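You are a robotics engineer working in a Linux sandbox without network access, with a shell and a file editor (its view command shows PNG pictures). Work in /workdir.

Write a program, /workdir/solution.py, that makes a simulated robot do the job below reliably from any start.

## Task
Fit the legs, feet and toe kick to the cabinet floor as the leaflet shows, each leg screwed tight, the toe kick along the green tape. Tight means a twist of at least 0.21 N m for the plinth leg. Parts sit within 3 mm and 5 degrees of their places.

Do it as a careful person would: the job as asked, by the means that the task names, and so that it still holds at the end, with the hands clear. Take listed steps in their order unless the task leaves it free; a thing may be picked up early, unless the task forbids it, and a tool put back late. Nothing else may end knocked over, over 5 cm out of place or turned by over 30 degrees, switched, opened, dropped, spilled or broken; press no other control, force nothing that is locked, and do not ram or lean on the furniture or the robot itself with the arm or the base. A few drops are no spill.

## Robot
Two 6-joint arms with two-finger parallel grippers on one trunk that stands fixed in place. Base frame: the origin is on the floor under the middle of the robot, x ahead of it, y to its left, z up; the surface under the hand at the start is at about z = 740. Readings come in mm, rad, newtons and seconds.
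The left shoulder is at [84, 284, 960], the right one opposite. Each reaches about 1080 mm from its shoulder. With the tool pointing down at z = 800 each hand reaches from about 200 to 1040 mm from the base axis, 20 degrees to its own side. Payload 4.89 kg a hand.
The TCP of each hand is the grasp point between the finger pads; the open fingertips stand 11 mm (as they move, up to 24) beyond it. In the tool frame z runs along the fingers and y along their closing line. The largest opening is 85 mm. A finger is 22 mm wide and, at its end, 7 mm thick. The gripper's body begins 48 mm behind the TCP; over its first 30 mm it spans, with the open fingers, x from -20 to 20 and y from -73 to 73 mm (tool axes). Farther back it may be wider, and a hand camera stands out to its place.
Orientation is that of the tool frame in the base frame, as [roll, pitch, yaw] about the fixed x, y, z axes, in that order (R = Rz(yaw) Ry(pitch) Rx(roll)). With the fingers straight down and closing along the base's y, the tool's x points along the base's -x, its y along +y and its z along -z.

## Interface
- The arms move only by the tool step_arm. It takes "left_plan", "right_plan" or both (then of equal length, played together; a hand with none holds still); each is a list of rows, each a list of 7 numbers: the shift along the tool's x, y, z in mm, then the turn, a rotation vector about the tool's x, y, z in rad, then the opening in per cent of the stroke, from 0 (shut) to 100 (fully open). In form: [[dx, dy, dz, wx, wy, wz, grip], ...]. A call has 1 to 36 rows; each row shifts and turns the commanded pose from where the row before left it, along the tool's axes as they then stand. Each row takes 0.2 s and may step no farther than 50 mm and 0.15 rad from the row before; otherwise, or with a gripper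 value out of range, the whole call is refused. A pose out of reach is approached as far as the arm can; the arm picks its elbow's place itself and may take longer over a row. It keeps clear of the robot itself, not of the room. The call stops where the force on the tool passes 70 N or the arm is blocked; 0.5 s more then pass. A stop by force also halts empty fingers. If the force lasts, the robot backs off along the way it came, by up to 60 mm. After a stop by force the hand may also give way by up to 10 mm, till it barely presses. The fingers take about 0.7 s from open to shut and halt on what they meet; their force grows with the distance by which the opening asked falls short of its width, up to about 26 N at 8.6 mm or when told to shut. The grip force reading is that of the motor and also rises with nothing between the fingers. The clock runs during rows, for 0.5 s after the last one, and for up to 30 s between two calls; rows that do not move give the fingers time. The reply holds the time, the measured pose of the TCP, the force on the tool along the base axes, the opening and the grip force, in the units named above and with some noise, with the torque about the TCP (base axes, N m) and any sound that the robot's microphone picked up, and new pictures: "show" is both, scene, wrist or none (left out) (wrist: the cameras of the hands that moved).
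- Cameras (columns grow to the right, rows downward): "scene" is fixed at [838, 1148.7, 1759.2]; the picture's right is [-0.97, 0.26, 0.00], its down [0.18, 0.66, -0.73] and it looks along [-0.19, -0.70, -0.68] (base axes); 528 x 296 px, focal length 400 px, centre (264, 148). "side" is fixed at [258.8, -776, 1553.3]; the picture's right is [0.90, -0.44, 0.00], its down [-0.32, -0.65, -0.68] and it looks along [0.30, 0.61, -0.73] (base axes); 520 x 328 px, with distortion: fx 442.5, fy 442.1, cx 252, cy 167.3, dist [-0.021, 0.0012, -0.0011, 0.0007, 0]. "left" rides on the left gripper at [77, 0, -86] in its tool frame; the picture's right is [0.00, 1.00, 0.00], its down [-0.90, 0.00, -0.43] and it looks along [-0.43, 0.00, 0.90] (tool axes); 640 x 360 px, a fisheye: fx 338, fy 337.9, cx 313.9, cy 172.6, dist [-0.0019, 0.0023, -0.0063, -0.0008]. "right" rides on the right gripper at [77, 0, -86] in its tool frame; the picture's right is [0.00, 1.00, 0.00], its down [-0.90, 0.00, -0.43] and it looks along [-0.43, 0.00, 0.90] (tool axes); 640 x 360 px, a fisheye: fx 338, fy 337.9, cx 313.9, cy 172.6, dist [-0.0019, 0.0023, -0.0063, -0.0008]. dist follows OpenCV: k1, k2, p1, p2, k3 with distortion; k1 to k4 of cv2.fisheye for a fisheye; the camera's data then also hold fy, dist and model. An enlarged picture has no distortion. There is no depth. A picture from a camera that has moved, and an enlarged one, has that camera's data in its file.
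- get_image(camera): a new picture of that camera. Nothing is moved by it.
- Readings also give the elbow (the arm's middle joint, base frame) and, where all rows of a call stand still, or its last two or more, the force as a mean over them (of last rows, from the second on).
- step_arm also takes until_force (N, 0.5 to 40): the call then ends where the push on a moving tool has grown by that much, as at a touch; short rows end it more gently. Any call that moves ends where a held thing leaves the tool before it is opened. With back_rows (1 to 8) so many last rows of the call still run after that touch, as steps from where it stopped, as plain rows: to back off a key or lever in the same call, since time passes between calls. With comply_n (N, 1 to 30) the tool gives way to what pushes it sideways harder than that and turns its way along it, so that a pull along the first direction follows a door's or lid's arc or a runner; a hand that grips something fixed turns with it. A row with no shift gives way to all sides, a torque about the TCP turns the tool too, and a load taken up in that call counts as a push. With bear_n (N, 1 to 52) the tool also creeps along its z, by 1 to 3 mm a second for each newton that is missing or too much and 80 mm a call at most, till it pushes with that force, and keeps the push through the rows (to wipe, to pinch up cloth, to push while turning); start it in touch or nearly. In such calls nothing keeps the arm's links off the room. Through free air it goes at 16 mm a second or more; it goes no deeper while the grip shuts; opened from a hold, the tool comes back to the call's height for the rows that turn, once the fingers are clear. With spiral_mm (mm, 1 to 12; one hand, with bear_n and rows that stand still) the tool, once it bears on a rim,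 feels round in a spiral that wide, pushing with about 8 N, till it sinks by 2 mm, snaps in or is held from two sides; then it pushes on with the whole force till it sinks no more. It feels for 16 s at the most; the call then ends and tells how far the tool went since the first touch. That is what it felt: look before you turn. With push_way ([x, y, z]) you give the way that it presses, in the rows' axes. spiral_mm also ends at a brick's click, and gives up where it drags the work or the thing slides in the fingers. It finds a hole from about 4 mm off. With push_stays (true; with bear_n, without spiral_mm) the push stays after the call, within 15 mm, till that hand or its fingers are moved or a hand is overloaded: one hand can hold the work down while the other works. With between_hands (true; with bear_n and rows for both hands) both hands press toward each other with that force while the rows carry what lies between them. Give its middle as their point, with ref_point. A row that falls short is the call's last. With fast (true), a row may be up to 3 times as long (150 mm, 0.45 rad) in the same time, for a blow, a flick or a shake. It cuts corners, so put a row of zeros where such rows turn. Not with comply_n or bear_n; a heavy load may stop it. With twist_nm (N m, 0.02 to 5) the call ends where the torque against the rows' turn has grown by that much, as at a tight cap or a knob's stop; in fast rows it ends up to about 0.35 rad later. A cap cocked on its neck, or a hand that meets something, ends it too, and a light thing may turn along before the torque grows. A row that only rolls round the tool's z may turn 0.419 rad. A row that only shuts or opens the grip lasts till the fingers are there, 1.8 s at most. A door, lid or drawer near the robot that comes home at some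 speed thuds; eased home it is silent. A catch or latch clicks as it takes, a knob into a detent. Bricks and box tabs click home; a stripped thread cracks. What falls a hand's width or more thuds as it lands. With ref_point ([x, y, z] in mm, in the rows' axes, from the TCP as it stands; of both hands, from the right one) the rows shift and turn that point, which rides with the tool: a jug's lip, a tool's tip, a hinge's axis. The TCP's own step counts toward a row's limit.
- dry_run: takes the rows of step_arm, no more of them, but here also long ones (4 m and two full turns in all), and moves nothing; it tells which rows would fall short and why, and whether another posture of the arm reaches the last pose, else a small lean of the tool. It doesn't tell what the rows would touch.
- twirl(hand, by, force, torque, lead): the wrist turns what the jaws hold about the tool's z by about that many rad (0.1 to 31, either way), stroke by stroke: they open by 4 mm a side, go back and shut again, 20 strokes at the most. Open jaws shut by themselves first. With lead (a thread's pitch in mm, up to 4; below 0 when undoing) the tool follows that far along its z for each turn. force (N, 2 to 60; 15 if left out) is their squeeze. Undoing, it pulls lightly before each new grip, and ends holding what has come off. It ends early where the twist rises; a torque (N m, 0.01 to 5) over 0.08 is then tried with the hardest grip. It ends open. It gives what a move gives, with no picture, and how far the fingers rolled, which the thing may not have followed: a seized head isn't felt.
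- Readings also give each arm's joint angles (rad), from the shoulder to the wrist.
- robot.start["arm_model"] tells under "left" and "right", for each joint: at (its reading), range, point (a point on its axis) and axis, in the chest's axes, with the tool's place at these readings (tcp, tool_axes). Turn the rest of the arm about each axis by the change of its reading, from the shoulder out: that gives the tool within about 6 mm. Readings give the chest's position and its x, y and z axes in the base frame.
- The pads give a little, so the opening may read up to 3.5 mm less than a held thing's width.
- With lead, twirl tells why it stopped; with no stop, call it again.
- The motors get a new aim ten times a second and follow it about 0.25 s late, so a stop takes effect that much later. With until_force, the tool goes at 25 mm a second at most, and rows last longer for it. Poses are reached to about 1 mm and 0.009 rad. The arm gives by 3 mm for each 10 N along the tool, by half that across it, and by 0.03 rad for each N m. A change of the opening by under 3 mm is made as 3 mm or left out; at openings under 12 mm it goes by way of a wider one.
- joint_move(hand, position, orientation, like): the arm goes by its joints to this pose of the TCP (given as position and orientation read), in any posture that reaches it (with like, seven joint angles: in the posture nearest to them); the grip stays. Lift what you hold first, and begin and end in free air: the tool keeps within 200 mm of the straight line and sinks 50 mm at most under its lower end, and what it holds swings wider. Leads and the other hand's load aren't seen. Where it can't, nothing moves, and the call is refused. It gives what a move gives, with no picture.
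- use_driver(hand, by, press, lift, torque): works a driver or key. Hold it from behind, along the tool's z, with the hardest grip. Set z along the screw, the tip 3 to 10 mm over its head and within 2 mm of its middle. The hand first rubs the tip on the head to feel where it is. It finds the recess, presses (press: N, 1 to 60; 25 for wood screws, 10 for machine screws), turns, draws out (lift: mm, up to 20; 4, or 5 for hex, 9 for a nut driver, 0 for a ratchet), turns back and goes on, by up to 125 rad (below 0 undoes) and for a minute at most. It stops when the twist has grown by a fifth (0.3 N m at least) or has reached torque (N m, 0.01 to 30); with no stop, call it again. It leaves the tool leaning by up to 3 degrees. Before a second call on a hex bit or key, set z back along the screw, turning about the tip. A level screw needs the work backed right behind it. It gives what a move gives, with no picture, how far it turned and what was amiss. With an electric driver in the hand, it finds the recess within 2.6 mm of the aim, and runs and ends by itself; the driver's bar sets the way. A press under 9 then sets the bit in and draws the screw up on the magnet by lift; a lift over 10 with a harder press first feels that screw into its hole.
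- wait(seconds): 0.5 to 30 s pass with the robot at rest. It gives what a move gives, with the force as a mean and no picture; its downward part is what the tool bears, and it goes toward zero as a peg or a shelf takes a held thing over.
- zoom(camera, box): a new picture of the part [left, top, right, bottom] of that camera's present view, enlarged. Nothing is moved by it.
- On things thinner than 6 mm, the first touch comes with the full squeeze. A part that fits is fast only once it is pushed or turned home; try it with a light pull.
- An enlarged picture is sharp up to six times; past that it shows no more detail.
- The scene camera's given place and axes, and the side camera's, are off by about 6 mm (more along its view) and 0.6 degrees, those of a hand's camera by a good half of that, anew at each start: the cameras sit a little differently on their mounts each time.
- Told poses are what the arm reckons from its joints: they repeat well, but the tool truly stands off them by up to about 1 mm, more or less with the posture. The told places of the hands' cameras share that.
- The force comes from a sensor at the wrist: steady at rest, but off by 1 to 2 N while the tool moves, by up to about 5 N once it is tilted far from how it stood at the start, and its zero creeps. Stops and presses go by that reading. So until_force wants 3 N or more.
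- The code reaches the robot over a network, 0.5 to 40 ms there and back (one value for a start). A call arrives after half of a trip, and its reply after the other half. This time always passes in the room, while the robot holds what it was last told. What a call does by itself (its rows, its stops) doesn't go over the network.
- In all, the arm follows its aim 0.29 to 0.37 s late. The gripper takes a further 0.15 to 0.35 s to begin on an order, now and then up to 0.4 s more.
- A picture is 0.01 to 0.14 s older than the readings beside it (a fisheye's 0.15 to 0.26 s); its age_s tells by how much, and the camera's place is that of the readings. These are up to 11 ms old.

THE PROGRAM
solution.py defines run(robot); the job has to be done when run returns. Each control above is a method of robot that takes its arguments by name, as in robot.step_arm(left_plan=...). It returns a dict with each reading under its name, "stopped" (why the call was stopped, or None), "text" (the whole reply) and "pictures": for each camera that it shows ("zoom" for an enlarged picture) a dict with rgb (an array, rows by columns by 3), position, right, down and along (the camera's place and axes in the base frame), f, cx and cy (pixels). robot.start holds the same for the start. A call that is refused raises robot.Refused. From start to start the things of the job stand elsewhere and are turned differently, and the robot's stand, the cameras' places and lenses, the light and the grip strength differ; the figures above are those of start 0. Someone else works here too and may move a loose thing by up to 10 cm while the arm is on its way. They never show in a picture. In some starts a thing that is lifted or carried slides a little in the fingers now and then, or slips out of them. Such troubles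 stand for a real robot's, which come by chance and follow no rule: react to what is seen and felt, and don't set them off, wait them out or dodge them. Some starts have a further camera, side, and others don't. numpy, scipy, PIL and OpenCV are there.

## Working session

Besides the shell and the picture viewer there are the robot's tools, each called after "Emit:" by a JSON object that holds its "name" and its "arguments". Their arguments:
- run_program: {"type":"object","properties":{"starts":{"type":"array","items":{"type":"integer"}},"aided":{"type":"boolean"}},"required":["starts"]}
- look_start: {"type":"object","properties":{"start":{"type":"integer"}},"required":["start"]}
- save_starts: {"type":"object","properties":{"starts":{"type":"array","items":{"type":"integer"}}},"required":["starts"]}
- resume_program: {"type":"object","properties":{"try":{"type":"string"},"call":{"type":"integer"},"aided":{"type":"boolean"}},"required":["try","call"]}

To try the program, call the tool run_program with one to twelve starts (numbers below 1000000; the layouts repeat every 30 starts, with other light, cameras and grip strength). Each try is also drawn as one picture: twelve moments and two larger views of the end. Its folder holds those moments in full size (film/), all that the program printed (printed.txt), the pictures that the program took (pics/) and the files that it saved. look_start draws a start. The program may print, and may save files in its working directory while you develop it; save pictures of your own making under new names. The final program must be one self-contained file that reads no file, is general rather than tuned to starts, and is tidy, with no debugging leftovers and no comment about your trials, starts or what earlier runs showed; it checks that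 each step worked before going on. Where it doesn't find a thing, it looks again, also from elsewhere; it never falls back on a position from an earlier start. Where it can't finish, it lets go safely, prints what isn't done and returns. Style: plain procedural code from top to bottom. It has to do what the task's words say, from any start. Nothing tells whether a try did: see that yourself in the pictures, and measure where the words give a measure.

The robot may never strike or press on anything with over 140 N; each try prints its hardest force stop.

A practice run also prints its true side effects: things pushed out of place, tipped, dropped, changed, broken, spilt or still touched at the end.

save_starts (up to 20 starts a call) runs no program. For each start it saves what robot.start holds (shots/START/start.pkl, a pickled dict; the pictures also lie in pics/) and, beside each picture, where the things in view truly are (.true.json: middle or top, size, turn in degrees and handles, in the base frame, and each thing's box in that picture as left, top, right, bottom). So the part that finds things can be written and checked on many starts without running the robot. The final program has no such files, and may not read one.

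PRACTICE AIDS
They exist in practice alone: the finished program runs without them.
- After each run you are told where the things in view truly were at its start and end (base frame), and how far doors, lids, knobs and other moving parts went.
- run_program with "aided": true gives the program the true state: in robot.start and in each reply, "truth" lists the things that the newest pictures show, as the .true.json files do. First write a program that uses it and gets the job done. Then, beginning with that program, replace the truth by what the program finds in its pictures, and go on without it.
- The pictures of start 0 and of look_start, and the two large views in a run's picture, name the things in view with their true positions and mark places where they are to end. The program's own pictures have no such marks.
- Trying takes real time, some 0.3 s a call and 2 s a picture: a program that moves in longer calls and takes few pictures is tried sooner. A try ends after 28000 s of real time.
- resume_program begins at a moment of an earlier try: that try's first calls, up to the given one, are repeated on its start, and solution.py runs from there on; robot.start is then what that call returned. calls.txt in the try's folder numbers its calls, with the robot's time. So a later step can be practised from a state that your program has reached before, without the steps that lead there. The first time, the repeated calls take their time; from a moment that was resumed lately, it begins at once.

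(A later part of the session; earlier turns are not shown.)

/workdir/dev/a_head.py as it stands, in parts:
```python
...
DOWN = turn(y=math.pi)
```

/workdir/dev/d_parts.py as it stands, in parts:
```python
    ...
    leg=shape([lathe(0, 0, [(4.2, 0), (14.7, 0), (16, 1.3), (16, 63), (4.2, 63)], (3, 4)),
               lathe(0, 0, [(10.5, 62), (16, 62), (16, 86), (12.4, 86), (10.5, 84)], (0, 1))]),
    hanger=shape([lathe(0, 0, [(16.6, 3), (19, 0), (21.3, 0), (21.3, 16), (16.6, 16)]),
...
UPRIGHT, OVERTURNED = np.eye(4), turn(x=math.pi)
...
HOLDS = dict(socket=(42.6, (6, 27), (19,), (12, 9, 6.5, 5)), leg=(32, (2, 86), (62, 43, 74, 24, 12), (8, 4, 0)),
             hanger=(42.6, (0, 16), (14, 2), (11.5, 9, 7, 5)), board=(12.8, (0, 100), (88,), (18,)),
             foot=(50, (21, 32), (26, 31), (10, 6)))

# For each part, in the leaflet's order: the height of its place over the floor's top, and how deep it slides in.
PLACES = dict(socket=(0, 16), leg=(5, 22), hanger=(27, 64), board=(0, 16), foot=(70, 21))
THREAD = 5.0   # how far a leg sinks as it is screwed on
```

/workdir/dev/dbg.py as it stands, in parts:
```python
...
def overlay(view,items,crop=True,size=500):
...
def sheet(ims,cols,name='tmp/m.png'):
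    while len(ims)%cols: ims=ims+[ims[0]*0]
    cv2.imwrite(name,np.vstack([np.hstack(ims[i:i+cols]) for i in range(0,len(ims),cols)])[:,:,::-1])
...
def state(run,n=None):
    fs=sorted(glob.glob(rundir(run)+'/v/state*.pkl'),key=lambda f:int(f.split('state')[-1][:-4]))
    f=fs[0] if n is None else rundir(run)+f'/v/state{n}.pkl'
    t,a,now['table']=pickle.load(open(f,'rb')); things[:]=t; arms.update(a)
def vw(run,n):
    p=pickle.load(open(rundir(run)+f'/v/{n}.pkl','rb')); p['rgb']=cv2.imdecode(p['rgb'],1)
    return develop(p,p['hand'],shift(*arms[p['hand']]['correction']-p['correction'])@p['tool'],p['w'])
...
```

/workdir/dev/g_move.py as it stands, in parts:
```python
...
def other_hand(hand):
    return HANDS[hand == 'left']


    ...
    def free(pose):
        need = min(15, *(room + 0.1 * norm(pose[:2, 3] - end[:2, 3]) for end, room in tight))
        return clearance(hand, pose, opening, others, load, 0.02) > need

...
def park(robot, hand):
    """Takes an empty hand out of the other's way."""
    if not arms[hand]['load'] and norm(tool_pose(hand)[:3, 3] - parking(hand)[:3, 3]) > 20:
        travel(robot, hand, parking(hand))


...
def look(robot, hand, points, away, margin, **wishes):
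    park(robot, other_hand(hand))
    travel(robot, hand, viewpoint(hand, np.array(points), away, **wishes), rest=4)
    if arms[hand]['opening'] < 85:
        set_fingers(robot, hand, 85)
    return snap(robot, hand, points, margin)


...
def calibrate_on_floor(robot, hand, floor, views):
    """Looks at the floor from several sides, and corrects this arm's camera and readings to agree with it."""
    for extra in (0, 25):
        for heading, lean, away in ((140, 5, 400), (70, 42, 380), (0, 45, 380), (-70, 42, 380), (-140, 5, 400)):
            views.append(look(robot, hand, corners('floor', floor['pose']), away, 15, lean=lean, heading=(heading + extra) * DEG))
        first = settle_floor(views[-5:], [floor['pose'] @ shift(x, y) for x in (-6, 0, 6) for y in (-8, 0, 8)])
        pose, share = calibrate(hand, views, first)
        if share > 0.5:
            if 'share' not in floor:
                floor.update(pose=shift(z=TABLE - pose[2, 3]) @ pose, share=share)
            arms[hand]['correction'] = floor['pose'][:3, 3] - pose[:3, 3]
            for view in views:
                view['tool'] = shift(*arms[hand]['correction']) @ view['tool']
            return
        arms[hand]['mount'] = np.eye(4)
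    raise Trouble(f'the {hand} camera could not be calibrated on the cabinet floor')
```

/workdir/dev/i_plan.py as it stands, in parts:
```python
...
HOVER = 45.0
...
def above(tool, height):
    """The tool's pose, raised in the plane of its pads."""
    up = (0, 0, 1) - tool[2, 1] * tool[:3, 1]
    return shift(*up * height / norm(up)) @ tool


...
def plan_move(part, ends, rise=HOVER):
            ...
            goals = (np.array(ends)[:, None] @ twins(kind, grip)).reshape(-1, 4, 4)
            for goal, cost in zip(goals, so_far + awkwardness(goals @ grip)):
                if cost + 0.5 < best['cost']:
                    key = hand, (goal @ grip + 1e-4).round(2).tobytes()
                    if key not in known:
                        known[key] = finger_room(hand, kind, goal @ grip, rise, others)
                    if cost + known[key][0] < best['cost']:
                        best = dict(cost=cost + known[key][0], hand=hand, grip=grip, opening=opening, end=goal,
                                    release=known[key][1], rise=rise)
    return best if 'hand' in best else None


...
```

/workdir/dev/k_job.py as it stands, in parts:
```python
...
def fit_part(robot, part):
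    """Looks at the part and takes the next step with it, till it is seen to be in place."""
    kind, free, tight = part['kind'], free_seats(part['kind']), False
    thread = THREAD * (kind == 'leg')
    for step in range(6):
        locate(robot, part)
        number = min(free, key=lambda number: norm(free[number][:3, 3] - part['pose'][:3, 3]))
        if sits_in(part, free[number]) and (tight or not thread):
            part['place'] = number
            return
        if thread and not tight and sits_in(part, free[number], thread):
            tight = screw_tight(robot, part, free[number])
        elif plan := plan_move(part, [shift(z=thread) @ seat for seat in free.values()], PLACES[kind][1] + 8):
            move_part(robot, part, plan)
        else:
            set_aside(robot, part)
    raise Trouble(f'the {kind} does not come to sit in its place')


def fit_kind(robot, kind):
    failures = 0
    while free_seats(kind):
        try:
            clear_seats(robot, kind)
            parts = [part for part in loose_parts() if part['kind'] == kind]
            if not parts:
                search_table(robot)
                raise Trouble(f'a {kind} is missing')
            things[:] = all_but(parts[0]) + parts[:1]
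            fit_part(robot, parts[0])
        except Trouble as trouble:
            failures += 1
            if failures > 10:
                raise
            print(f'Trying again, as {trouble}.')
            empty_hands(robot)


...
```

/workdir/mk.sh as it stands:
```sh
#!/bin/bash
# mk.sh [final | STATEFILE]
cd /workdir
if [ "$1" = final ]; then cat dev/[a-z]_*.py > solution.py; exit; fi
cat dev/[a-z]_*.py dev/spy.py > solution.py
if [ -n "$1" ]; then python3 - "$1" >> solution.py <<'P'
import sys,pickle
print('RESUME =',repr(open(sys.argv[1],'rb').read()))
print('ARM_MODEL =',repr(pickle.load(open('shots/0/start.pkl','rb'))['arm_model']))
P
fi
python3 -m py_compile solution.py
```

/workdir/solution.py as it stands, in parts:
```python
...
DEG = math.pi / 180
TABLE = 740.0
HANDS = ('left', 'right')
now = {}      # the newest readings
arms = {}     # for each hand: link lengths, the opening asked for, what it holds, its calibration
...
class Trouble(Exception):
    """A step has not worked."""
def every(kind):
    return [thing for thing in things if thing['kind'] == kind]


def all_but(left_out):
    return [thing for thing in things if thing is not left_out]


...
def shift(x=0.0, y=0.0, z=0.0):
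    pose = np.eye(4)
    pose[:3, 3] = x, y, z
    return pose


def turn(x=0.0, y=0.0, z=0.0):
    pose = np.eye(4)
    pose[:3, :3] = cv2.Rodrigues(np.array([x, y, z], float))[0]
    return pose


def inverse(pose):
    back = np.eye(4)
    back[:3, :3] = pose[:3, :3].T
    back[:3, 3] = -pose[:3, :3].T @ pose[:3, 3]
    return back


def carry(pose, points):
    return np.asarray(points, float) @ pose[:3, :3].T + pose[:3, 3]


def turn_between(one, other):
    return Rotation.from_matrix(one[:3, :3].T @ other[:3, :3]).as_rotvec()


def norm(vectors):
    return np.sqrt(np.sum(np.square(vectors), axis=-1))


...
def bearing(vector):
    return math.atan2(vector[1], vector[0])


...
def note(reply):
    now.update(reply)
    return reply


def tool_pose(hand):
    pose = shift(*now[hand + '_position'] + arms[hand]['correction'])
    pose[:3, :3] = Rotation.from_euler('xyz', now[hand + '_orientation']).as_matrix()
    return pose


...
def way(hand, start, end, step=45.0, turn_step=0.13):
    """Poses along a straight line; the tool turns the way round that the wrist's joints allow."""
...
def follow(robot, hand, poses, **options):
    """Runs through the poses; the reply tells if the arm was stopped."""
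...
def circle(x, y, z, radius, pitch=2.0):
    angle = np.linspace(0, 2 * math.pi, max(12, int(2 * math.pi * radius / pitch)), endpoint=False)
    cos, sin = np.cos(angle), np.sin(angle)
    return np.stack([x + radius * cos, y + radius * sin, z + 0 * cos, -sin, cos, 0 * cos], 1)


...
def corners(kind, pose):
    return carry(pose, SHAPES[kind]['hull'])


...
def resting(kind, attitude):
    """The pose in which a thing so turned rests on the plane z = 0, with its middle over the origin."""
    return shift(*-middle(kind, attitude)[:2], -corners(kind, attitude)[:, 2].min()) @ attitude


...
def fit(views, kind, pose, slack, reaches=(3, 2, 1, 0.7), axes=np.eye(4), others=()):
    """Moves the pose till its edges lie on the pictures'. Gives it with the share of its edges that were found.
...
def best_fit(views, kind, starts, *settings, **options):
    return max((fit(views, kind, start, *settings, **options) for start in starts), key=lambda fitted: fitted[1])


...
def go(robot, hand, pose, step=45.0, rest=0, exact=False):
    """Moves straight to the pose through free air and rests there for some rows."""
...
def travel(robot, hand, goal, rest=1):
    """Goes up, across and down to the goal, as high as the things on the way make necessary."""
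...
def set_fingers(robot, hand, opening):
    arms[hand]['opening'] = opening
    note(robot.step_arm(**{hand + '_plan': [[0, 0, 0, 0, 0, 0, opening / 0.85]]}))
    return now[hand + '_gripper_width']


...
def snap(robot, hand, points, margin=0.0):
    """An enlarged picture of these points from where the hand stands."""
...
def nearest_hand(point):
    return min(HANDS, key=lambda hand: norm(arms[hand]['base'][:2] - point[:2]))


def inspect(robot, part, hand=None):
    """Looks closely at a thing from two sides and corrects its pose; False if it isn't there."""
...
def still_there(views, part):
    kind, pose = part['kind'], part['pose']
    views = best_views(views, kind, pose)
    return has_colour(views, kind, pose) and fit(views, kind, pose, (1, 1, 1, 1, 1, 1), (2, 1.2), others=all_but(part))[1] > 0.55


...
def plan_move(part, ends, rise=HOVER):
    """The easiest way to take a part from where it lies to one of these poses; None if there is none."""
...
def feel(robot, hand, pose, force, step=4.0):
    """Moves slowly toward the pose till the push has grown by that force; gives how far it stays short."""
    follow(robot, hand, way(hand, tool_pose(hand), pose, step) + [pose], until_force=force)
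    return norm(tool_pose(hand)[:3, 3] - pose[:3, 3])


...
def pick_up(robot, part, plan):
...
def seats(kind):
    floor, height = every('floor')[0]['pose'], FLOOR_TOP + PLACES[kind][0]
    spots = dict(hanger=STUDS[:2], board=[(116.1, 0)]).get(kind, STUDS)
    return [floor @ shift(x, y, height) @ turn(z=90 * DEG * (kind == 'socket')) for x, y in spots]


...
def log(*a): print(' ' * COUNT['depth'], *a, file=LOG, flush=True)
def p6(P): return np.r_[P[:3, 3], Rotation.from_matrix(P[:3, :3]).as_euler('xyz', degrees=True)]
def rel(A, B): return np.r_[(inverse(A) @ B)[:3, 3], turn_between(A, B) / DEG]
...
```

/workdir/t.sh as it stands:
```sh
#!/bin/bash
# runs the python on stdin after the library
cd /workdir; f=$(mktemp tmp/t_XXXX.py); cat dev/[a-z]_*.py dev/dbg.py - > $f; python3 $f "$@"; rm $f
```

View /workdir/tmp/m.png

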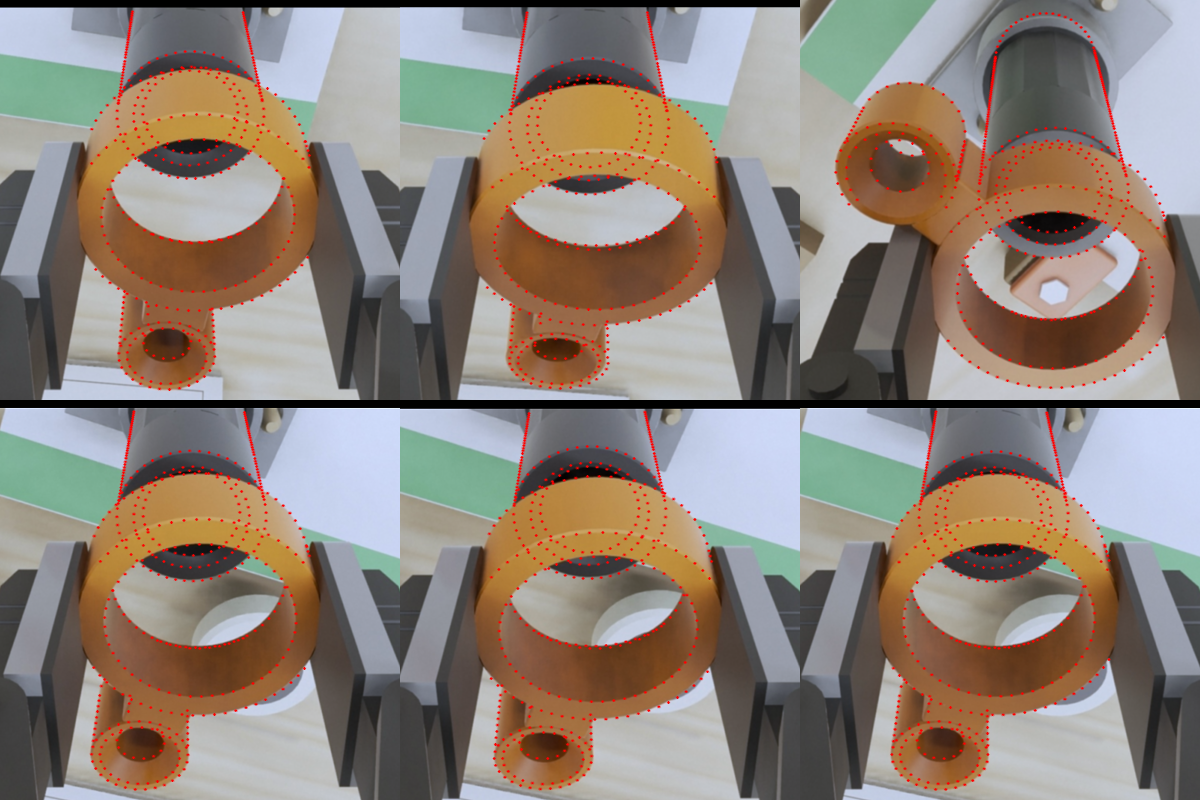

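```bash
cd /workdir && python3 - <<'E'
p='dev/d_parts.py'; s=open(p).read()
s=s.replace("(12.4, 86), (10.5, 84)], (0, 1))]),","(12.4, 86), (10.5, 84)], (0, 1))],\n              [circle(0, 0, z, 16, 3) for z in (12, 62)]),")
open(p,'w').write(s)
E
./mk.sh runs/015_start8/v/state53.pkl && cat >> solution.py <<'E'
def rest(robot,h,n=3):
    note(robot.step_arm(**{h+'_plan':[[0,0,0,0,0,0,arms[h]['opening']/0.85]]*n})); return np.array(now[h+'_force']),np.array(now[h+'_moment'])
def fit_kind(robot,kind):
    if kind!='hanger': return
    np.set_printoptions(precision=2)
    part=every('hanger')[0]; inspect(robot,part)
    part['pose']=shift(*part['pose'][:2,3],TABLE)@turn(z=bearing(part['pose'][:,0]))
    seat=seats('hanger')[0]; plan=plan_move(part,[seat],72); h=plan['hand']
    pick_up(robot,part,plan); g0=part['grip']
    T=seat@g0
    travel(robot,h,shift(z=105)@T,rest=4)
    p0=tool_pose(h); out=[]
    for k in range(7):
        note(robot.step_arm(**{h+'_plan':[[0,0,3,0,0,0,0]]})); out.append(rel(p0@shift(z=3*(k+1)),tool_pose(h)))
    for k in range(3):
        rest(robot,h); out.append(rel(p0@shift(z=21),tool_pose(h)))
    for k in range(4):
        note(robot.step_arm(**{h+'_plan':[[0.3,0,0,0,0,0,0]]})); out.append(rel(p0@shift(0.3*(k+1),0,21),tool_pose(h)))
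    log('TRACK\n',np.array(out))
    leg=min(every('leg'),key=lambda l:norm(l['pose'][:2,3]-seat[:2,3]))
    first=True
    for name,opts in (('plain',dict(until_force=15)),('c1',dict(until_force=15,comply_n=1)),('c2',dict(until_force=15,comply_n=2.5))):
      for off in ((0,0),(1,0),(-1,0),(2,0),(0,1.5)):
        go(robot,h,shift(z=82)@T,10,rest=4)
        tool=tool_pose(h); P=tool@inverse(g0)
        v=snap(robot,h,np.vstack([corners('hanger',P),corners('leg',leg['pose'])]),8)
        P1,s1=fit([v],'hanger',P,(2,2,2,.001,.001,3),(3,2,1,.6))
        P2,s2=fit([v],'hanger',P,(2,2,2,3,3,3),(3,2,1,.6))
        L,s3=fit([v],'leg',leg['pose'],(2,2,2,.001,.001,.001),(3,2,1,.6),others=all_but(leg)+[dict(kind='hanger',pose=P1)])
        goal=shift(*L[:2,3]-P1[:2,3],seat[2,3]-P1[2,3])@tool
        d=goal[:3,3]-T[:3,3]; goal=goal@shift(*off)
        go(robot,h,shift(z=70)@goal,10,exact=True); e0=(inverse(shift(z=70)@goal)@tool_pose(h))[:2,3]
        F0,M0=rest(robot,h)
        r=follow(robot,h,way(h,tool_pose(h),shift(z=54)@goal,1.5)+way(h,shift(z=54)@goal,goal,4),**opts)
        F,M=rest(robot,h)
        print(name,off,'d',d,'tilt',p6(P2)[3:5],'e0',e0,'end',rel(goal,tool_pose(h)).round(1),'F',(F-F0).round(1),(r['stopped'] or '')[:18])
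        log('RESULT',name,off,'M',M-M0)
        set_fingers(robot,h,50); feel(robot,h,T,8,5)
        if r['stopped']:
            v=snap(robot,h,corners('hanger',seat),20); print('    after release',[(t['centre'],t['yaw'],t['tilt']) for t in now['truth'] if 'hanger' in t['name'] and t['centre'][2]>760])
        set_fingers(robot,h,0)
        g0=inverse(shift(*L[:2,3]-seat[:2,3])@seat)@tool_pose(h)
    set_fingers(robot,h,50); arms[h]['load']=None; go(robot,h,shift(z=100)@T,10)
E
```

```text
(no output)
```

Emit:
{"name": "resume_program", "arguments": {"try": "015_start8", "call": 308, "aided": true}}

```text
start 8: the program ran to its end; ended at 1348 s after 76 calls; force stops 0; side effects: none; picture: runs/016_start8/film.png
truly, at the start (base frame, mm): leg socket middle [824.0, 438.0, 753.0], turned -24.0 degrees; glide foot middle [581.0, -311.0, 757.0], turned -93.0 degrees; leg socket middle [327.0, 116.0, 753.0], turned 59.0 degrees; glide foot middle [791.0, -155.0, 757.0], turned 79.0 degrees; leg socket middle [773.0, 196.0, 753.0], turned 131.0 degrees; glide foot middle [745.0, -44.0, 757.0], turned -95.0 degrees; leg socket middle [592.0, 446.0, 753.0], turned -49.0 degrees; glide foot middle [533.0, -520.0, 757.0], turned -41.0 degrees; toe kick hanger middle [531.0, -224.0, 748.0], turned 24.0 degrees; toe kick hanger middle [868.0, -329.0, 748.0], turned -85.0 degrees; toe kick board middle [640.0, -411.0, 794.0], turned 180.0 degrees; plinth leg middle [331.0, 217.0, 756.0], turned 49.0 degrees; plinth leg middle [935.0, 273.0, 756.0], turned 124.0 degrees; plinth leg middle [483.0, 385.0, 756.0], turned 88.0 degrees; plinth leg middle [697.0, 467.0, 756.0], turned 121.0 degrees; cabinet leg leaflet middle [954.0, -8.0, 873.0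], turned -87.0 degrees
truly, at the end (base frame, mm): leg socket middle [652.0, 145.0, 771.0], turned -90.0 degrees; glide foot middle [581.0, -311.0, 757.0], turned -93.0 degrees; leg socket middle [651.0, -105.0, 771.0], turned 90.0 degrees; glide foot middle [791.0, -155.0, 757.0], turned 79.0 degrees; leg socket middle [528.0, 146.0, 771.0], turned 90.0 degrees; glide foot middle [745.0, -44.0, 757.0], turned -95.0 degrees; leg socket middle [528.0, -105.0, 771.0], turned -90.0 degrees; glide foot middle [533.0, -520.0, 757.0], turned -41.0 degrees; toe kick hanger middle [687.0, -22.0, 766.0], turned 24.0 degrees; toe kick hanger middle [868.0, -329.0, 748.0], turned -85.0 degrees; toe kick board middle [640.0, -411.0, 794.0], turned 180.0 degrees; plinth leg middle [652.0, 145.0, 806.0], turned -86.0 degrees; plinth leg middle [528.0, 145.0, 806.0], turned -89.0 degrees; plinth leg middle [652.0, -105.0, 806.0], turned 93.0 degrees; plinth leg middle [528.0, -105.0, 806.0], turned 95.0 degrees; cabinet leg leaflet middle [954.0, -8.0, 873.0], turned -87.0 degrees
plain (0, 0) d [-1.15 -1.07 -0.69] tilt [-1.2   1.52] e0 [-0.24 -0.26] end [ 0.4  0.1 -1.3 -0.1  0.2 -0. ] F [-1.3 -0.8  5.4] 
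plain (1, 0) d [-0.42 -0.07 -2.36] tilt [ 0.58 -0.78] e0 [-0.08  0.03] end [ 0.1  0.1 -0.2  0.   0.   0. ] F [-0.2  0.6  1. ] 
plain (-1, 0) d [-0.52 -0.1  -0.28] tilt [ 0.53 -0.32] e0 [-0.02 -0.29] end [ 0.2  0.2 -0.   0.   0.   0. ] F [ 0.2 -0.4  2.7] 
plain (2, 0) d [-0.17  0.28 -0.04] tilt [ 0.87 -0.4 ] e0 [-0.67  0.27] end [  1.3   0.  -60.6   0.    0.    0. ] F [ 0.6 -0.3 -0.1] stopped in row 13 
    after release [([665.0, -102.0, 845.0], -78.0, 27)]
plain (0, 1.5) d [-0.27  0.47 10.84] tilt [ 1.   -0.68] e0 [-0.45 -0.25] end [  0.8   0.4 -40.7   0.2   0.4  -0. ] F [1.2 1.3 5.9] stopped in row 19 
    after release [([687.0, -22.0, 766.0], 24.0, 180)]
Traceback (most recent call last):
  File "solution.py", line 1348, in run
    try: _run(Spy(robot))
         ~~~~^^^^^^^^^^^^
  File "solution.py", line 1271, in run
    fit_kind(robot, kind)
    ~~~~~~~~^^^^^^^^^^^^^
  File "solution.py", line 1378, in fit_kind
    go(robot,h,shift(z=82)@T,10,rest=4)
    ~~^^^^^^^^^^^^^^^^^^^^^^^^^^^^^^^^^
  File "solution.py", line 701, in go
    raise Trouble(reply['stopped'])
<run_path>.Trouble: stopped in row 4 (right hand): the held thing left the tool; the commanded pose is now the measured one
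real 207 cpu 3 robot 1347.6 {'call': 74, 'view': 10, 'depth': 0, 'step_arm': 193.0, 'zoom': 8.7}
```

```bash
cd /workdir; grep -A15 TRACK runs/016_start8/log.txt; grep -B6 -A6 "RESULT plain (2" runs/016_start8/log.txt | cut -c1-420
```

```text
 TRACK
 [[ 0.01 -0.14 -0.3   0.    0.    0.  ]
 [ 0.13  0.02 -0.3   0.   -0.11  0.  ]
 [ 0.05  0.09  0.1   0.    0.    0.  ]
 [ 0.19 -0.03 -0.1   0.    0.    0.  ]
 [ 0.25  0.05 -0.2   0.    0.    0.  ]
 [ 0.25  0.05 -0.1   0.   -0.11  0.  ]
 [ 0.24  0.06 -0.4   0.   -0.11  0.  ]
 [ 0.24  0.06 -0.4   0.    0.    0.  ]
 [ 0.24  0.06 -0.4   0.    0.    0.  ]
 [ 0.24  0.06 -0.4   0.    0.    0.  ]
 [-0.06  0.06 -0.4   0.    0.    0.  ]
 [ 0.52 -0.29 -0.2   0.   -0.11  0.  ]
 [ 0.22 -0.29 -0.3   0.    0.    0.  ]
 [ 0.    0.43 -0.1   0.    0.    0.  ]]
 #27 t=1264 (2) step_arm r n=5  [ 653.8 -104.3  893. ] F [0.6 0.1 0.2] w 41.6 
 #53 t=1313 (3) step_arm r n=1  [ 653.6 -104.7  811.1] F [-0.1 -0.4  0.8] w 41.6 
 #54 t=1316 (5) step_arm r n=13  [ 653.  -105.1  893. ] F [ 0.3 -0.4  0.3] w 41.6 
 #56 t=1318 (2) step_arm r n=3  [ 654.6 -104.   881. ] F [-0.1 -0.1  0.6] w 41.6 
 #57 t=1319 (2) step_arm r n=3  [ 654.6 -104.   881.1] F [-0.3  0.   0.6] w 41.6 
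 #58 t=1322 (6) step_arm r n=25 {'until_force': 15} [ 655.6 -102.6  871.2] F [-0.6  0.2  1.2] w 41.6 ["stopped in row 13 (right hand): the force on the tool changed by as much as was asked; the commanded pose now lies on the row's line, as far along as the tool got"]
 #59 t=1324 (2) step_arm r n=3  [ 655.6 -102.6  871.6] F [ 0.3 -0.3  0.5] w 41.6 
 RESULT plain (2, 0) M [ 0.04  0.09 -0.01]
 #60 t=1325 (2) step_arm r n=1  [ 655.6 -102.6  871.6] F [-0.1  0.   0.5] w 50.8 
 #61 t=1328 (4) step_arm r n=14 {'until_force': 8} [ 654.4 -104.5  819.3] F [-0.9  0.9  3.8] w 50.4 ["stopped in row 14 (right hand): the force on the tool changed by as much as was asked; the commanded pose now lies on the row's line, as far along as the tool got"]
 #63 t=1329 (3) step_arm r n=1  [ 654.5 -104.2  821.7] F [-0.8 -0.2  7.4] w 45.6 
 #64 t=1332 (6) step_arm r n=12  [ 653.1 -105.4  889.4] F [ 0.3  0.3 -0.2] w 44.4 
 #66 t=1334 (2) step_arm r n=2  [ 654.1 -105.8  892.3] F [ 0.4  0.1 -0.4] w 44.4 
 #67 t=1335 (2) step_arm r n=3  [ 654.1 -105.8  892.3] F [ 0.5 -0.2 -0.2] w 44.4 
```

```bash
cd /workdir && ./mk.sh runs/015_start8/v/state53.pkl && cat >> solution.py <<'E'
def rest(robot,h,n=3,**k):
    r=note(robot.step_arm(**{h+'_plan':[[0,0,0,0,0,0,arms[h]['opening']/0.85]]*n},**k)); return np.array(now[h+'_force']),np.array(now[h+'_moment'])
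def fit_kind(robot,kind):
    if kind!='hanger': return
    np.set_printoptions(precision=2)
    part=every('hanger')[0]; inspect(robot,part)
    part['pose']=shift(*part['pose'][:2,3],TABLE)@turn(z=bearing(part['pose'][:,0]))
    seat=seats('hanger')[0]; plan=plan_move(part,[seat],72); h=plan['hand']
    pick_up(robot,part,plan); g0=part['grip']
    travel(robot,h,shift(z=85)@seat@g0,rest=1)
    leg=min(every('leg'),key=lambda l:norm(l['pose'][:2,3]-seat[:2,3]))
    for name,offs in (('c1',((2,0),(-2,0),(0,2),(2.7,0))),('c2',((2,0),(-2,0))),('bear',((2,0),(-2,0))),('step',((2,0),(-2,0),(0,2))),('spiral',((3,0),))):
      for off in offs:
        go(robot,h,shift(z=82)@seat@g0,10,rest=4)
        tool=tool_pose(h); P=tool@inverse(g0)
        v=snap(robot,h,np.vstack([corners('hanger',P),corners('leg',leg['pose'])]),8)
        P1,s1=fit([v],'hanger',P,(2,2,2,.001,.001,3),(3,2,1,.6),axes=tool)
        P2,s2=fit([v],'hanger',P,(2,2,2,.001,5,3),(4,3,2,1,.6),axes=tool); tl=turn_between(P1,P2)/DEG
        if norm(tl)>2: P1=P2
        L,s3=fit([v],'leg',leg['pose'],(2,2,2,.001,.001,.001),(3,2,1,.6),others=all_but(leg)+[dict(kind='hanger',pose=P1)])
        g0=inverse(P1)@tool; end=shift(*L[:3,3]-seats('leg')[0][:3,3])@seat
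        goal=end@g0@shift(*off)
        go(robot,h,shift(z=68)@goal,10,exact=True); e0=(inverse(shift(z=68)@goal)@tool_pose(h))[:2,3]
        F0,M0=rest(robot,h)
        if name[0]=='c': follow(robot,h,way(h,tool_pose(h),shift(z=54)@goal,0.8),until_force=8,comply_n=float(name[1]))
        if name=='bear': rest(robot,h,12,bear_n=6,comply_n=1)
        if name=='spiral': rest(robot,h,6,bear_n=6,spiral_mm=4)
        if name=='step':
            for k in range(14):
                note(robot.step_arm(**{h+'_plan':[[0,0,0.8,0,0,0,0]]+[[0]*7]*3})); F,M=now[h+'_force']-F0,now[h+'_moment']-M0
                R=tool_pose(h)[:3,:3]; log('STEP',rel(end@g0,tool_pose(h))[:3],F@R,M@R)
                if F[2]>6: break
        st=now['stopped']; F,M=rest(robot,h)
        print(name,off,'tilt',tl.round(1),'e0',e0.round(1),'end',rel(end@g0,tool_pose(h)).round(1),'F',(F-F0).round(1),(st or '')[:18],end=' ')
        if -rel(end@g0,tool_pose(h))[2]<57 and name[0]=='c':
            follow(robot,h,way(h,tool_pose(h),shift(z=goal[2,3]-tool_pose(h)[2,3])@tool_pose(h),4),until_force=10,comply_n=float(name[1]))
            print('-> end',rel(end@g0,tool_pose(h)).round(1),(now['stopped'] or '')[:18],end='')
        print()
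        follow(robot,h,way(h,tool_pose(h),shift(z=goal[2,3]+70-tool_pose(h)[2,3])@tool_pose(h),8))
E
```

```text
(no output)
```

Emit:
{"name": "resume_program", "arguments": {"try": "015_start8", "call": 308, "aided": true}}

```text
start 8: the program ran to its end; ended at 1445 s after 138 calls; force stops 0; side effects: cl clip1 is still touched; picture: runs/017_start8/film.png
truly, at the start (base frame, mm): leg socket middle [824.0, 438.0, 753.0], turned -24.0 degrees; glide foot middle [581.0, -311.0, 757.0], turned -93.0 degrees; leg socket middle [327.0, 116.0, 753.0], turned 59.0 degrees; glide foot middle [791.0, -155.0, 757.0], turned 79.0 degrees; leg socket middle [773.0, 196.0, 753.0], turned 131.0 degrees; glide foot middle [745.0, -44.0, 757.0], turned -95.0 degrees; leg socket middle [592.0, 446.0, 753.0], turned -49.0 degrees; glide foot middle [533.0, -520.0, 757.0], turned -41.0 degrees; toe kick hanger middle [531.0, -224.0, 748.0], turned 24.0 degrees; toe kick hanger middle [868.0, -329.0, 748.0], turned -85.0 degrees; toe kick board middle [640.0, -411.0, 794.0], turned 180.0 degrees; plinth leg middle [331.0, 217.0, 756.0], turned 49.0 degrees; plinth leg middle [935.0, 273.0, 756.0], turned 124.0 degrees; plinth leg middle [483.0, 385.0, 756.0], turned 88.0 degrees; plinth leg middle [697.0, 467.0, 756.0], turned 121.0 degrees; cabinet leg leaflet middle [954.0, -8.0, 873.0], turned -87.0 degrees
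truly, at the end (base frame, mm): leg socket middle [652.0, 145.0, 771.0], turned -90.0 degrees; glide foot middle [581.0, -311.0, 757.0], turned -93.0 degrees; leg socket middle [651.0, -105.0, 771.0], turned 90.0 degrees; glide foot middle [791.0, -155.0, 757.0], turned 79.0 degrees; leg socket middle [528.0, 146.0, 771.0], turned 90.0 degrees; glide foot middle [745.0, -44.0, 757.0], turned -95.0 degrees; leg socket middle [528.0, -105.0, 771.0], turned -90.0 degrees; glide foot middle [533.0, -520.0, 757.0], turned -41.0 degrees; toe kick hanger middle [664.0, -104.0, 862.0], turned -90.0 degrees; toe kick hanger middle [868.0, -329.0, 748.0], turned -85.0 degrees; toe kick board middle [640.0, -411.0, 794.0], turned 180.0 degrees; plinth leg middle [652.0, 145.0, 806.0], turned -86.0 degrees; plinth leg middle [528.0, 145.0, 806.0], turned -89.0 degrees; plinth leg middle [652.0, -105.0, 806.0], turned 93.0 degrees; plinth leg middle [528.0, -105.0, 806.0], turned 95.0 degrees; cabinet leg leaflet middle [954.0, -8.0, 873.0], turned -87.0 degrees
c1 (2, 0) tilt [ 0.3 -0.2  0.1] e0 [-0.1 -0.4] end [  1.1  -0.1 -61.5  -0.   -0.5  -0.4] F [ 0.4  0.6 -1.5] stopped in row 14  
c1 (-2, 0) tilt [-1.7  1.5 -1. ] e0 [-0.2 -0.4] end [  1.1  -0.3 -53.5   0.2  -0.1  -0.3] F [0.2 0.1 0.5]  -> end [ 0.1 -0.8 -0.6  0.2 -0.1 -0.3] 
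c1 (0, 2) tilt [ 0.1 -0.1  0. ] e0 [ 0.3 -0.4] end [  2.8   1.6 -62.8  -0.3   0.   -0.5] F [-0.6  0.1  0.6] stopped in row 13  
c1 (2.7, 0) tilt [ 0.1 -0.1  0. ] e0 [-0.1  0.2] end [  4.9   0.1 -62.8  -0.2  -0.2   0. ] F [-0.8 -0.2 -0.6] stopped in row 13  
c2 (2, 0) tilt [-0.5  0.5 -0.3] e0 [0.  0.1] end [  4.2  -0.2 -62.1  -0.1  -0.1  -0. ] F [0.5 0.6 0. ] stopped in row 14  
c2 (-2, 0) tilt [-0.5  0.5 -0.3] e0 [ 0.4 -0.6] end [  0.8  -0.5 -53.5   0.1   0.4   0. ] F [ 0.5 -0.1  0. ]  -> end [-1.1 -0.8 -0.7 -0.   0.7  0. ] 
bear (2, 0) tilt [-0.5  0.5 -0.3] e0 [-0.1  0.7] end [  4.4   0.3 -61.5   0.1  -1.2   0. ] F [-1.4 -0.4  3.7]  
bear (-2, 0) tilt [-0.6  0.6 -0.4] e0 [0.5 0.2] end [  1.   -0.4 -45.7   0.3   0.6  -0.1] F [-0.3 -0.9  0.4]  
step (2, 0) tilt [-0.5  0.5 -0.3] e0 [0.1 0.1] end [  4.5   0.1 -61.8  -0.1  -0.5   0.1] F [-4.8 -2.9  7.5]  
step (-2, 0) tilt [-0.6  0.6 -0.4] e0 [-0.   0.4] end [  1.1   0.2 -56.7   0.4   0.   -0.4] F [-0.1  0.5  0.1]  
step (0, 2) tilt [-0.6  0.6 -0.4] e0 [-0.1  0.1] end [  3.2   1.5 -62.5   0.5  -0.4  -0.1] F [-3.2  0.6  6.9]  
spiral (3, 0) tilt [-0.6  0.6 -0.4] e0 [0.1 0.5] end [ 0.6 -0.3 -1.3  0.3 -0.4 -0.4] F [ 0.3  0.1 -0.2] stopped in row 6 ( 
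real 356 cpu 4 robot 1445.1 {'call': 136, 'view': 15, 'depth': 0, 'step_arm': 339.6, 'zoom': 11.5}
```

```bash
cd /workdir; export OMP_NUM_THREADS=1; grep STEP runs/017_start8/log.txt | cut -c1-120; grep spiral runs/017_start8/log.txt | cut -c1-600;  ./t.sh <<'E'
R='017_start8'; state(R); ims=[]
part=arms['right']['load']; leg=min(every('leg'),key=lambda l:norm(l['pose'][:2,3]-(653,-105)))
for n in (3,4,9):
    v=vw(R,n); tool=v['tool']; P=tool@inverse(part['grip'])
    for sl in ((2,2,2,.001,.001,3),(2,2,2,3,3,3)):
        P1,s1=fit([v],'hanger',P,sl,(3,2,1,.6,.4),axes=tool)
        L,s3=fit([v],'leg',leg['pose'],(2,2,2,.001,.001,.001),(3,2,1,.6),others=all_but(leg)+[dict(kind='hanger',pose=P1)])
        print(n,p6(tool),rel(tool@DOWN,P1),round(s1,2),p6(L)[:3],round(s3,2))
    ims+=[overlay(v,[('hanger',P1)],size=600)]
sheet(ims[::2],2)
E
```

```text
 STEP [  4.66   0.09 -66.91] [-0.22  0.49 -0.21] [ 0.04  0.03 -0.01]
 STEP [  4.63   0.09 -66.11] [-0.5   0.2  -0.12] [0.02 0.08 0.  ]
 STEP [  4.63   0.09 -66.11] [-0.35  0.06 -0.01] [-0.01  0.06 -0.01]
 STEP [  4.72   0.09 -65.01] [-0.58  0.41  0.18] [0.05 0.08 0.  ]
 STEP [  4.54  -0.06 -63.92] [-0.42 -0.15  0.08] [-0.04  0.06 -0.  ]
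 STEP [  4.42   0.15 -62.62] [-1.07  0.33  0.16] [0.04 0.16 0.01]
 STEP [  4.42   0.15 -62.62] [-1.07  0.33  0.06] [0.05 0.16 0.  ]
 STEP [  4.33   0.08 -62.22] [-1.14  0.19 -1.74] [0.08 0.11 0.  ]
 STEP [  4.26   0.15 -62.13] [-1.97 -1.88 -3.27] [0.14 0.03 0.01]
 STEP [  4.32   0.22 -62.02] [-1.23 -0.01 -5.15] [ 0.13  0.01 -0.01]
 STEP [  4.46   0.23 -61.92] [-5.46 -1.46 -7.58] [ 0.18 -0.1  -0.02]
 STEP [  0.54   0.65 -66.88] [-0.16 -0.    0.39] [-0.01  0.01 -0.01]
 STEP [  0.43   0.71 -65.78] [-0.8  -0.37  0.87] [-0.07  0.11 -0.  ]
 STEP [  0.43   0.71 -65.78] [-0.93 -0.23  0.46] [-0.05  0.13 -0.  ]
 STEP [  0.39   0.71 -64.78] [-0.52 -0.22  0.68] [-0.05  0.07  0.02]
 STEP [  0.28   0.78 -63.79] [-0.8  -0.37  0.87] [-0.06  0.11  0.01]
 STEP [  0.4    0.65 -63.28] [ 0.27 -0.92 -0.68] [-0.06  0.18  0.02]
 STEP [  0.67   0.51 -62.97] [ 0.45 -1.06 -1.68] [-0.03  0.18  0.02]
 STEP [  1.02   0.45 -62.76] [ 0.53 -0.99 -1.77] [-0.03  0.17  0.02]
 STEP [  1.07   0.17 -60.35] [ 0.68 -1.61 -0.06] [-0.12  0.14  0.01]
 STEP [  1.05   0.17 -59.85] [ 2.35 -1.91 -0.58] [-0.02  0.16  0.01]
 STEP [  1.28   0.1  -60.04] [ 2.18 -1.77  0.01] [-0.01  0.18 -0.  ]
 STEP [  1.01   0.17 -58.65] [ 2.29 -2.27 -0.48] [-0.06  0.15  0.01]
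 STEP [  1.01   0.17 -58.65] [ 2.06 -1.92 -0.3 ] [-0.01  0.19  0.01]
 STEP [  1.14   0.24 -56.75] [ 0.3  -0.56 -0.08] [-0.07  0.01  0.04]
 STEP [  2.4    2.31 -67.18] [-0.07  0.07 -0.2 ] [-0.01  0.01 -0.  ]
 STEP [  2.4    2.31 -67.18] [ 0.08  0.21 -0.4 ] [ 0.   -0.01  0.  ]
 STEP [  2.65   2.17 -66.07] [ 0.28  0.43 -0.29] [ 0.05 -0.03  0.  ]
 STEP [  2.47   2.31 -65.18] [-0.    0.42 -0.2 ] [ 0.02  0.01 -0.02]
 STEP [  2.35   2.52 -63.98] [ 0.    0.28 -0.2 ] [ 0.   -0.   -0.02]
 STEP [  2.35   2.52 -63.98] [ 0.28  0.29 -0.19] [ 0.01 -0.04 -0.02]
 STEP [  2.54   2.17 -63.27] [ 0.42 -0.63 -1.48] [ 0.04  0.06 -0.04]
 STEP [  2.67   1.89 -62.97] [ 0.66 -0.99 -2.17] [ 0.01  0.06 -0.03]
 STEP [  2.67   1.75 -62.97] [ 0.31 -0.87 -4.69] [ 0.13  0.04 -0.04]
 STEP [  2.88   1.68 -62.76] [-1.55 -2.83 -5.33] [ 0.15  0.02 -0.07]
 STEP [  3.02   1.68 -62.65] [-1.67 -3.22 -7.43] [ 0.19 -0.03 -0.07]
 #134 t=1441 (29) step_arm r n=6 {'bear_n': 6, 'spiral_mm': 4} [ 651.9 -105.9  813. ] F [ 0.3 -0.3  0.8] w 41.6 ['the right tool went since the first touch: [-2.5, -1.4, -62.3]', 'stopped in row 6 (right hand): it sank and bears again, or is held from two sides; the commanded pose is now the measured one']Traceback (most recent call last):
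  File "/workdir/tmp/t_kpK0.py", line 1333, in <module>
    print(n,p6(tool),rel(tool@DOWN,P1),round(s1,2),p6(L)[:3],round(s3,2))
                     ^^^
NameError: name 'rel' is not defined
```

View /workdir/tmp/m.png

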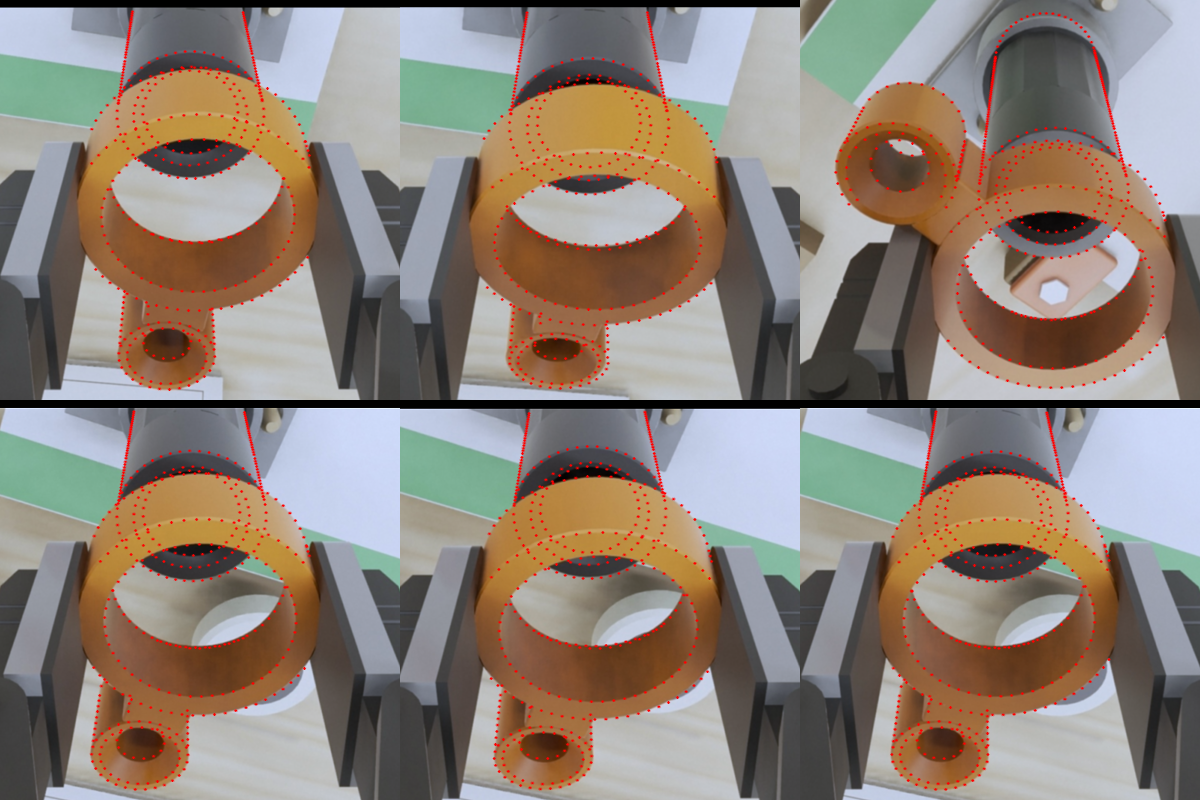

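```bash
cd /workdir && cat >> dev/dbg.py <<'E'
def rel(A, B): return np.r_[(inverse(A) @ B)[:3, 3], turn_between(A, B) / DEG]
E
cat > dev/j_hand.py <<'E'


# ---------------------------------------------------------------- handling a part

def feel(robot, hand, pose, force):
    """Moves toward the pose, gently at both ends, till the push has grown by that force; gives how far it stays short."""
    fine = way(hand, tool_pose(hand), pose, 1.2)
    follow(robot, hand, fine[:-4][:10] + fine[12:-4:3] + fine[-4:], until_force=force)
    return norm(tool_pose(hand)[:3, 3] - pose[:3, 3])


def feel_around(robot, hand, force):
    """Bears down and circles till what the hand holds has found its way in."""
    note(robot.step_arm(**{hand + '_plan': [[0] * 7] * 6}, bear_n=force, spiral_mm=4,
                        push_way=(-tool_pose(hand)[2, :3]).tolist()))


def is_held(hand, plan):
    return abs(now[hand + '_gripper_width'] - plan['width']) < 3


def let_go(robot, hand, opening, rise=HOVER):
    set_fingers(robot, hand, opening)
    arms[hand]['load'] = None
    go(robot, hand, above(tool_pose(hand), rise), 12)


def pick_up(robot, part, plan):
    hand, kind, tool = plan['hand'], part['kind'], part['pose'] @ plan['grip']
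    park(robot, other_hand(hand))
    set_fingers(robot, hand, plan['opening'])
    travel(robot, hand, above(tool, HOVER), rest=4)
    if not still_there([snap(robot, hand, corners(kind, part['pose']), 10)], part):
        raise Trouble(f'the {kind} has been moved')
    if not follow(robot, hand, way(hand, tool_pose(hand), tool, 5), until_force=6)['stopped']:
        go(robot, hand, tool, exact=True)
        set_fingers(robot, hand, 0)
    if not is_held(hand, plan):
        let_go(robot, hand, plan['opening'])
        raise Trouble(f'the fingers have missed the {kind}')
    part['grip'] = plan['grip']
    arms[hand]['load'] = part
    go(robot, hand, shift(z=HOVER) @ tool, 10)


def see_load(robot, part, plan):
    """Finds how the part sits in the fingers. Gives its goal, as the same pictures show what it goes onto."""
    hand, kind, end, tool = plan['hand'], part['kind'], plan['end'], tool_pose(plan['hand'])
    pose = tool @ inverse(part['grip'])
    if not is_held(hand, plan):
        raise Trouble(f'the {kind} has slipped')
    if kind == 'board':
        helper = other_hand(hand)
        clip = carry(pose, [(-20, 125 * np.sign(arms[helper]['base'][1] * pose[1, 1]), 30)])
        views = [look(robot, helper, clip, 300, 110, lean=50, heading=bearing(pose[:, 0]) + aside * DEG) for aside in (-50, 50)]
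        park(robot, helper)
    else:
        views = [snap(robot, hand, np.vstack([corners(kind, pose), corners(kind, end)]), 12)]
    closing = turn(z=bearing(part['grip'][:, 1]) - 90 * DEG)
    starts = [tool @ shift(x, 0, z) @ turn(y=roll * DEG) @ inverse(part['grip'])
              for x, z, roll in itertools.product((0, -6, 6), (0, -6, 6), (0, -10, 10))]
    pose, share = best_fit(views, kind, starts, (4, 0.5, 4, 0.001, 8, 2), (4, 2.5, 1.5, 0.8, 0.5), axes=pose @ closing)
    if share < 0.4:
        raise Trouble(f'the {kind} cannot be made out in the fingers')
    part['grip'] = inverse(pose) @ tool
    if base := plan.get('base'):
        others = [thing for thing in all_but(base) if thing is not part] + [dict(kind=kind, pose=pose)]
        seen, share = best_fit(views, base['kind'], [base['pose']], (1, 1, 0.5, 0.001, 0.001, 0.001), others=others)
        if share > 0.5:
            end = shift(*seen[:3, 3] - base['seat'][:3, 3]) @ end
    return end @ part['grip']


def put_down(robot, part, plan):
    hand, rise = plan['hand'], plan['rise']
    travel(robot, hand, shift(z=rise + 20) @ plan['end'] @ part['grip'], rest=4)
    for attempt in range(3):
        goal = see_load(robot, part, plan)
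        go(robot, hand, shift(z=rise) @ goal, 10, exact=True)
        if feel(robot, hand, shift(z=-1) @ goal, 5) > 3 and 'base' in plan:
            feel_around(robot, hand, 6)
        if tool_pose(hand)[2, 3] < goal[2, 3] + 2:
            part['pose'] = plan['end']
            let_go(robot, hand, plan['release'], max(rise, HOVER))
            return
        go(robot, hand, shift(z=goal[2, 3] + rise + 20 - tool_pose(hand)[2, 3]) @ tool_pose(hand), 8, rest=4)
    raise Trouble(f'the {part["kind"]} does not go down')


def move_part(robot, part, plan):
    pick_up(robot, part, plan)
    put_down(robot, part, plan)


def empty_hands(robot):
    """Puts back what a hand still holds; what has slipped out is expected on the table below."""
    for hand in HANDS:
        if part := arms[hand]['load']:
            if set_fingers(robot, hand, 0) > 4:
                travel(robot, hand, shift(z=HOVER) @ part['pose'] @ part['grip'])
                feel(robot, hand, part['pose'] @ part['grip'], 5)
            else:
                part['pose'] = shift(*tool_pose(hand)[:2, 3], TABLE) @ resting(part['kind'], UPRIGHT)
            let_go(robot, hand, now[hand + '_gripper_width'] + 10)


def screw_tight(robot, leg, seat):
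    """Takes the leg from above and turns it till the twist is well over what counts as tight."""
    hand = nearest_hand(seat[:3, 3])
    tool = shift(*carry(seat, (0, 0, 86))) @ turn(z=bearing(seat[:3, 3] - arms[hand]['base'])) @ DOWN
    park(robot, other_hand(hand))
    set_fingers(robot, hand, 52)
    travel(robot, hand, above(tool, HOVER))
    tight = False
    if feel(robot, hand, tool, 6) < 2:
        for call in range(5):
            reply = note(robot.twirl(hand=hand, by=31, force=15, torque=0.28, lead=1.25))
            if tight := 'rose to the torque' in reply['text']:
                break
    let_go(robot, hand, 52)
    if not tight:
        raise Trouble('the leg has not become tight')
    leg['pose'] = seat
    return True
E
python3 - <<'E'
p='/workdir/dev/i_plan.py'; s=open(p).read()
s=s.replace("release=known[key][1], rise=rise)","release=known[key][1], rise=rise, width=HOLDS[kind][0])")
open(p,'w').write(s)
p='/workdir/dev/k_job.py'; s=open(p).read()
s=s.replace("PLACES[kind][1] + 8):\n            move_part(robot, part, plan)","PLACES[kind][1] + 4):\n            base = min(every(PLACES[kind][2]), key=lambda thing: norm(thing['pose'][:2, 3] - plan['end'][:2, 3]))\n            move_part(robot, part, dict(plan, base=base))")
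s=s.replace("part['place'] = number","part.update(place=number, seat=free[number])")
open(p,'w').write(s)
p='/workdir/dev/d_parts.py'; s=open(p).read()
s=s.replace("over the floor's top, and how deep it slides in.","over the floor's top, how deep it slides in, and what onto.")
s=s.replace("PLACES = dict(socket=(0, 16), leg=(5, 22), hanger=(27, 64), board=(0, 16), foot=(70, 21))","PLACES = dict(socket=(0, 16, 'floor'), leg=(5, 17, 'socket'), hanger=(27, 64, 'leg'), board=(0, 16, 'floor'), foot=(70, 21, 'leg'))")
open(p,'w').write(s)
p='/workdir/dev/g_move.py'; s=open(p).read()
s=s.replace("""            if 'share' not in floor:
                floor.update(pose=shift(z=TABLE - pose[2, 3]) @ pose, share=share)
""","""            floor['pose'] = floor.setdefault('seat', shift(z=TABLE - pose[2, 3]) @ pose)
""")
open(p,'w').write(s)
E
./t.sh <<'E'
state('015',53)
for t in things:
    if t['kind']=='floor': t['seat']=t['pose']
    if 'place' in t: t['seat']=seats(t['kind'])[t['place']]
pickle.dump((things,arms,now['table']),open('tmp/s15.pkl','wb'))
E
./mk.sh tmp/s15.pkl; sed -i 's/if failures > 10/if failures > 1/' solution.py
```

```text
(no output)
```

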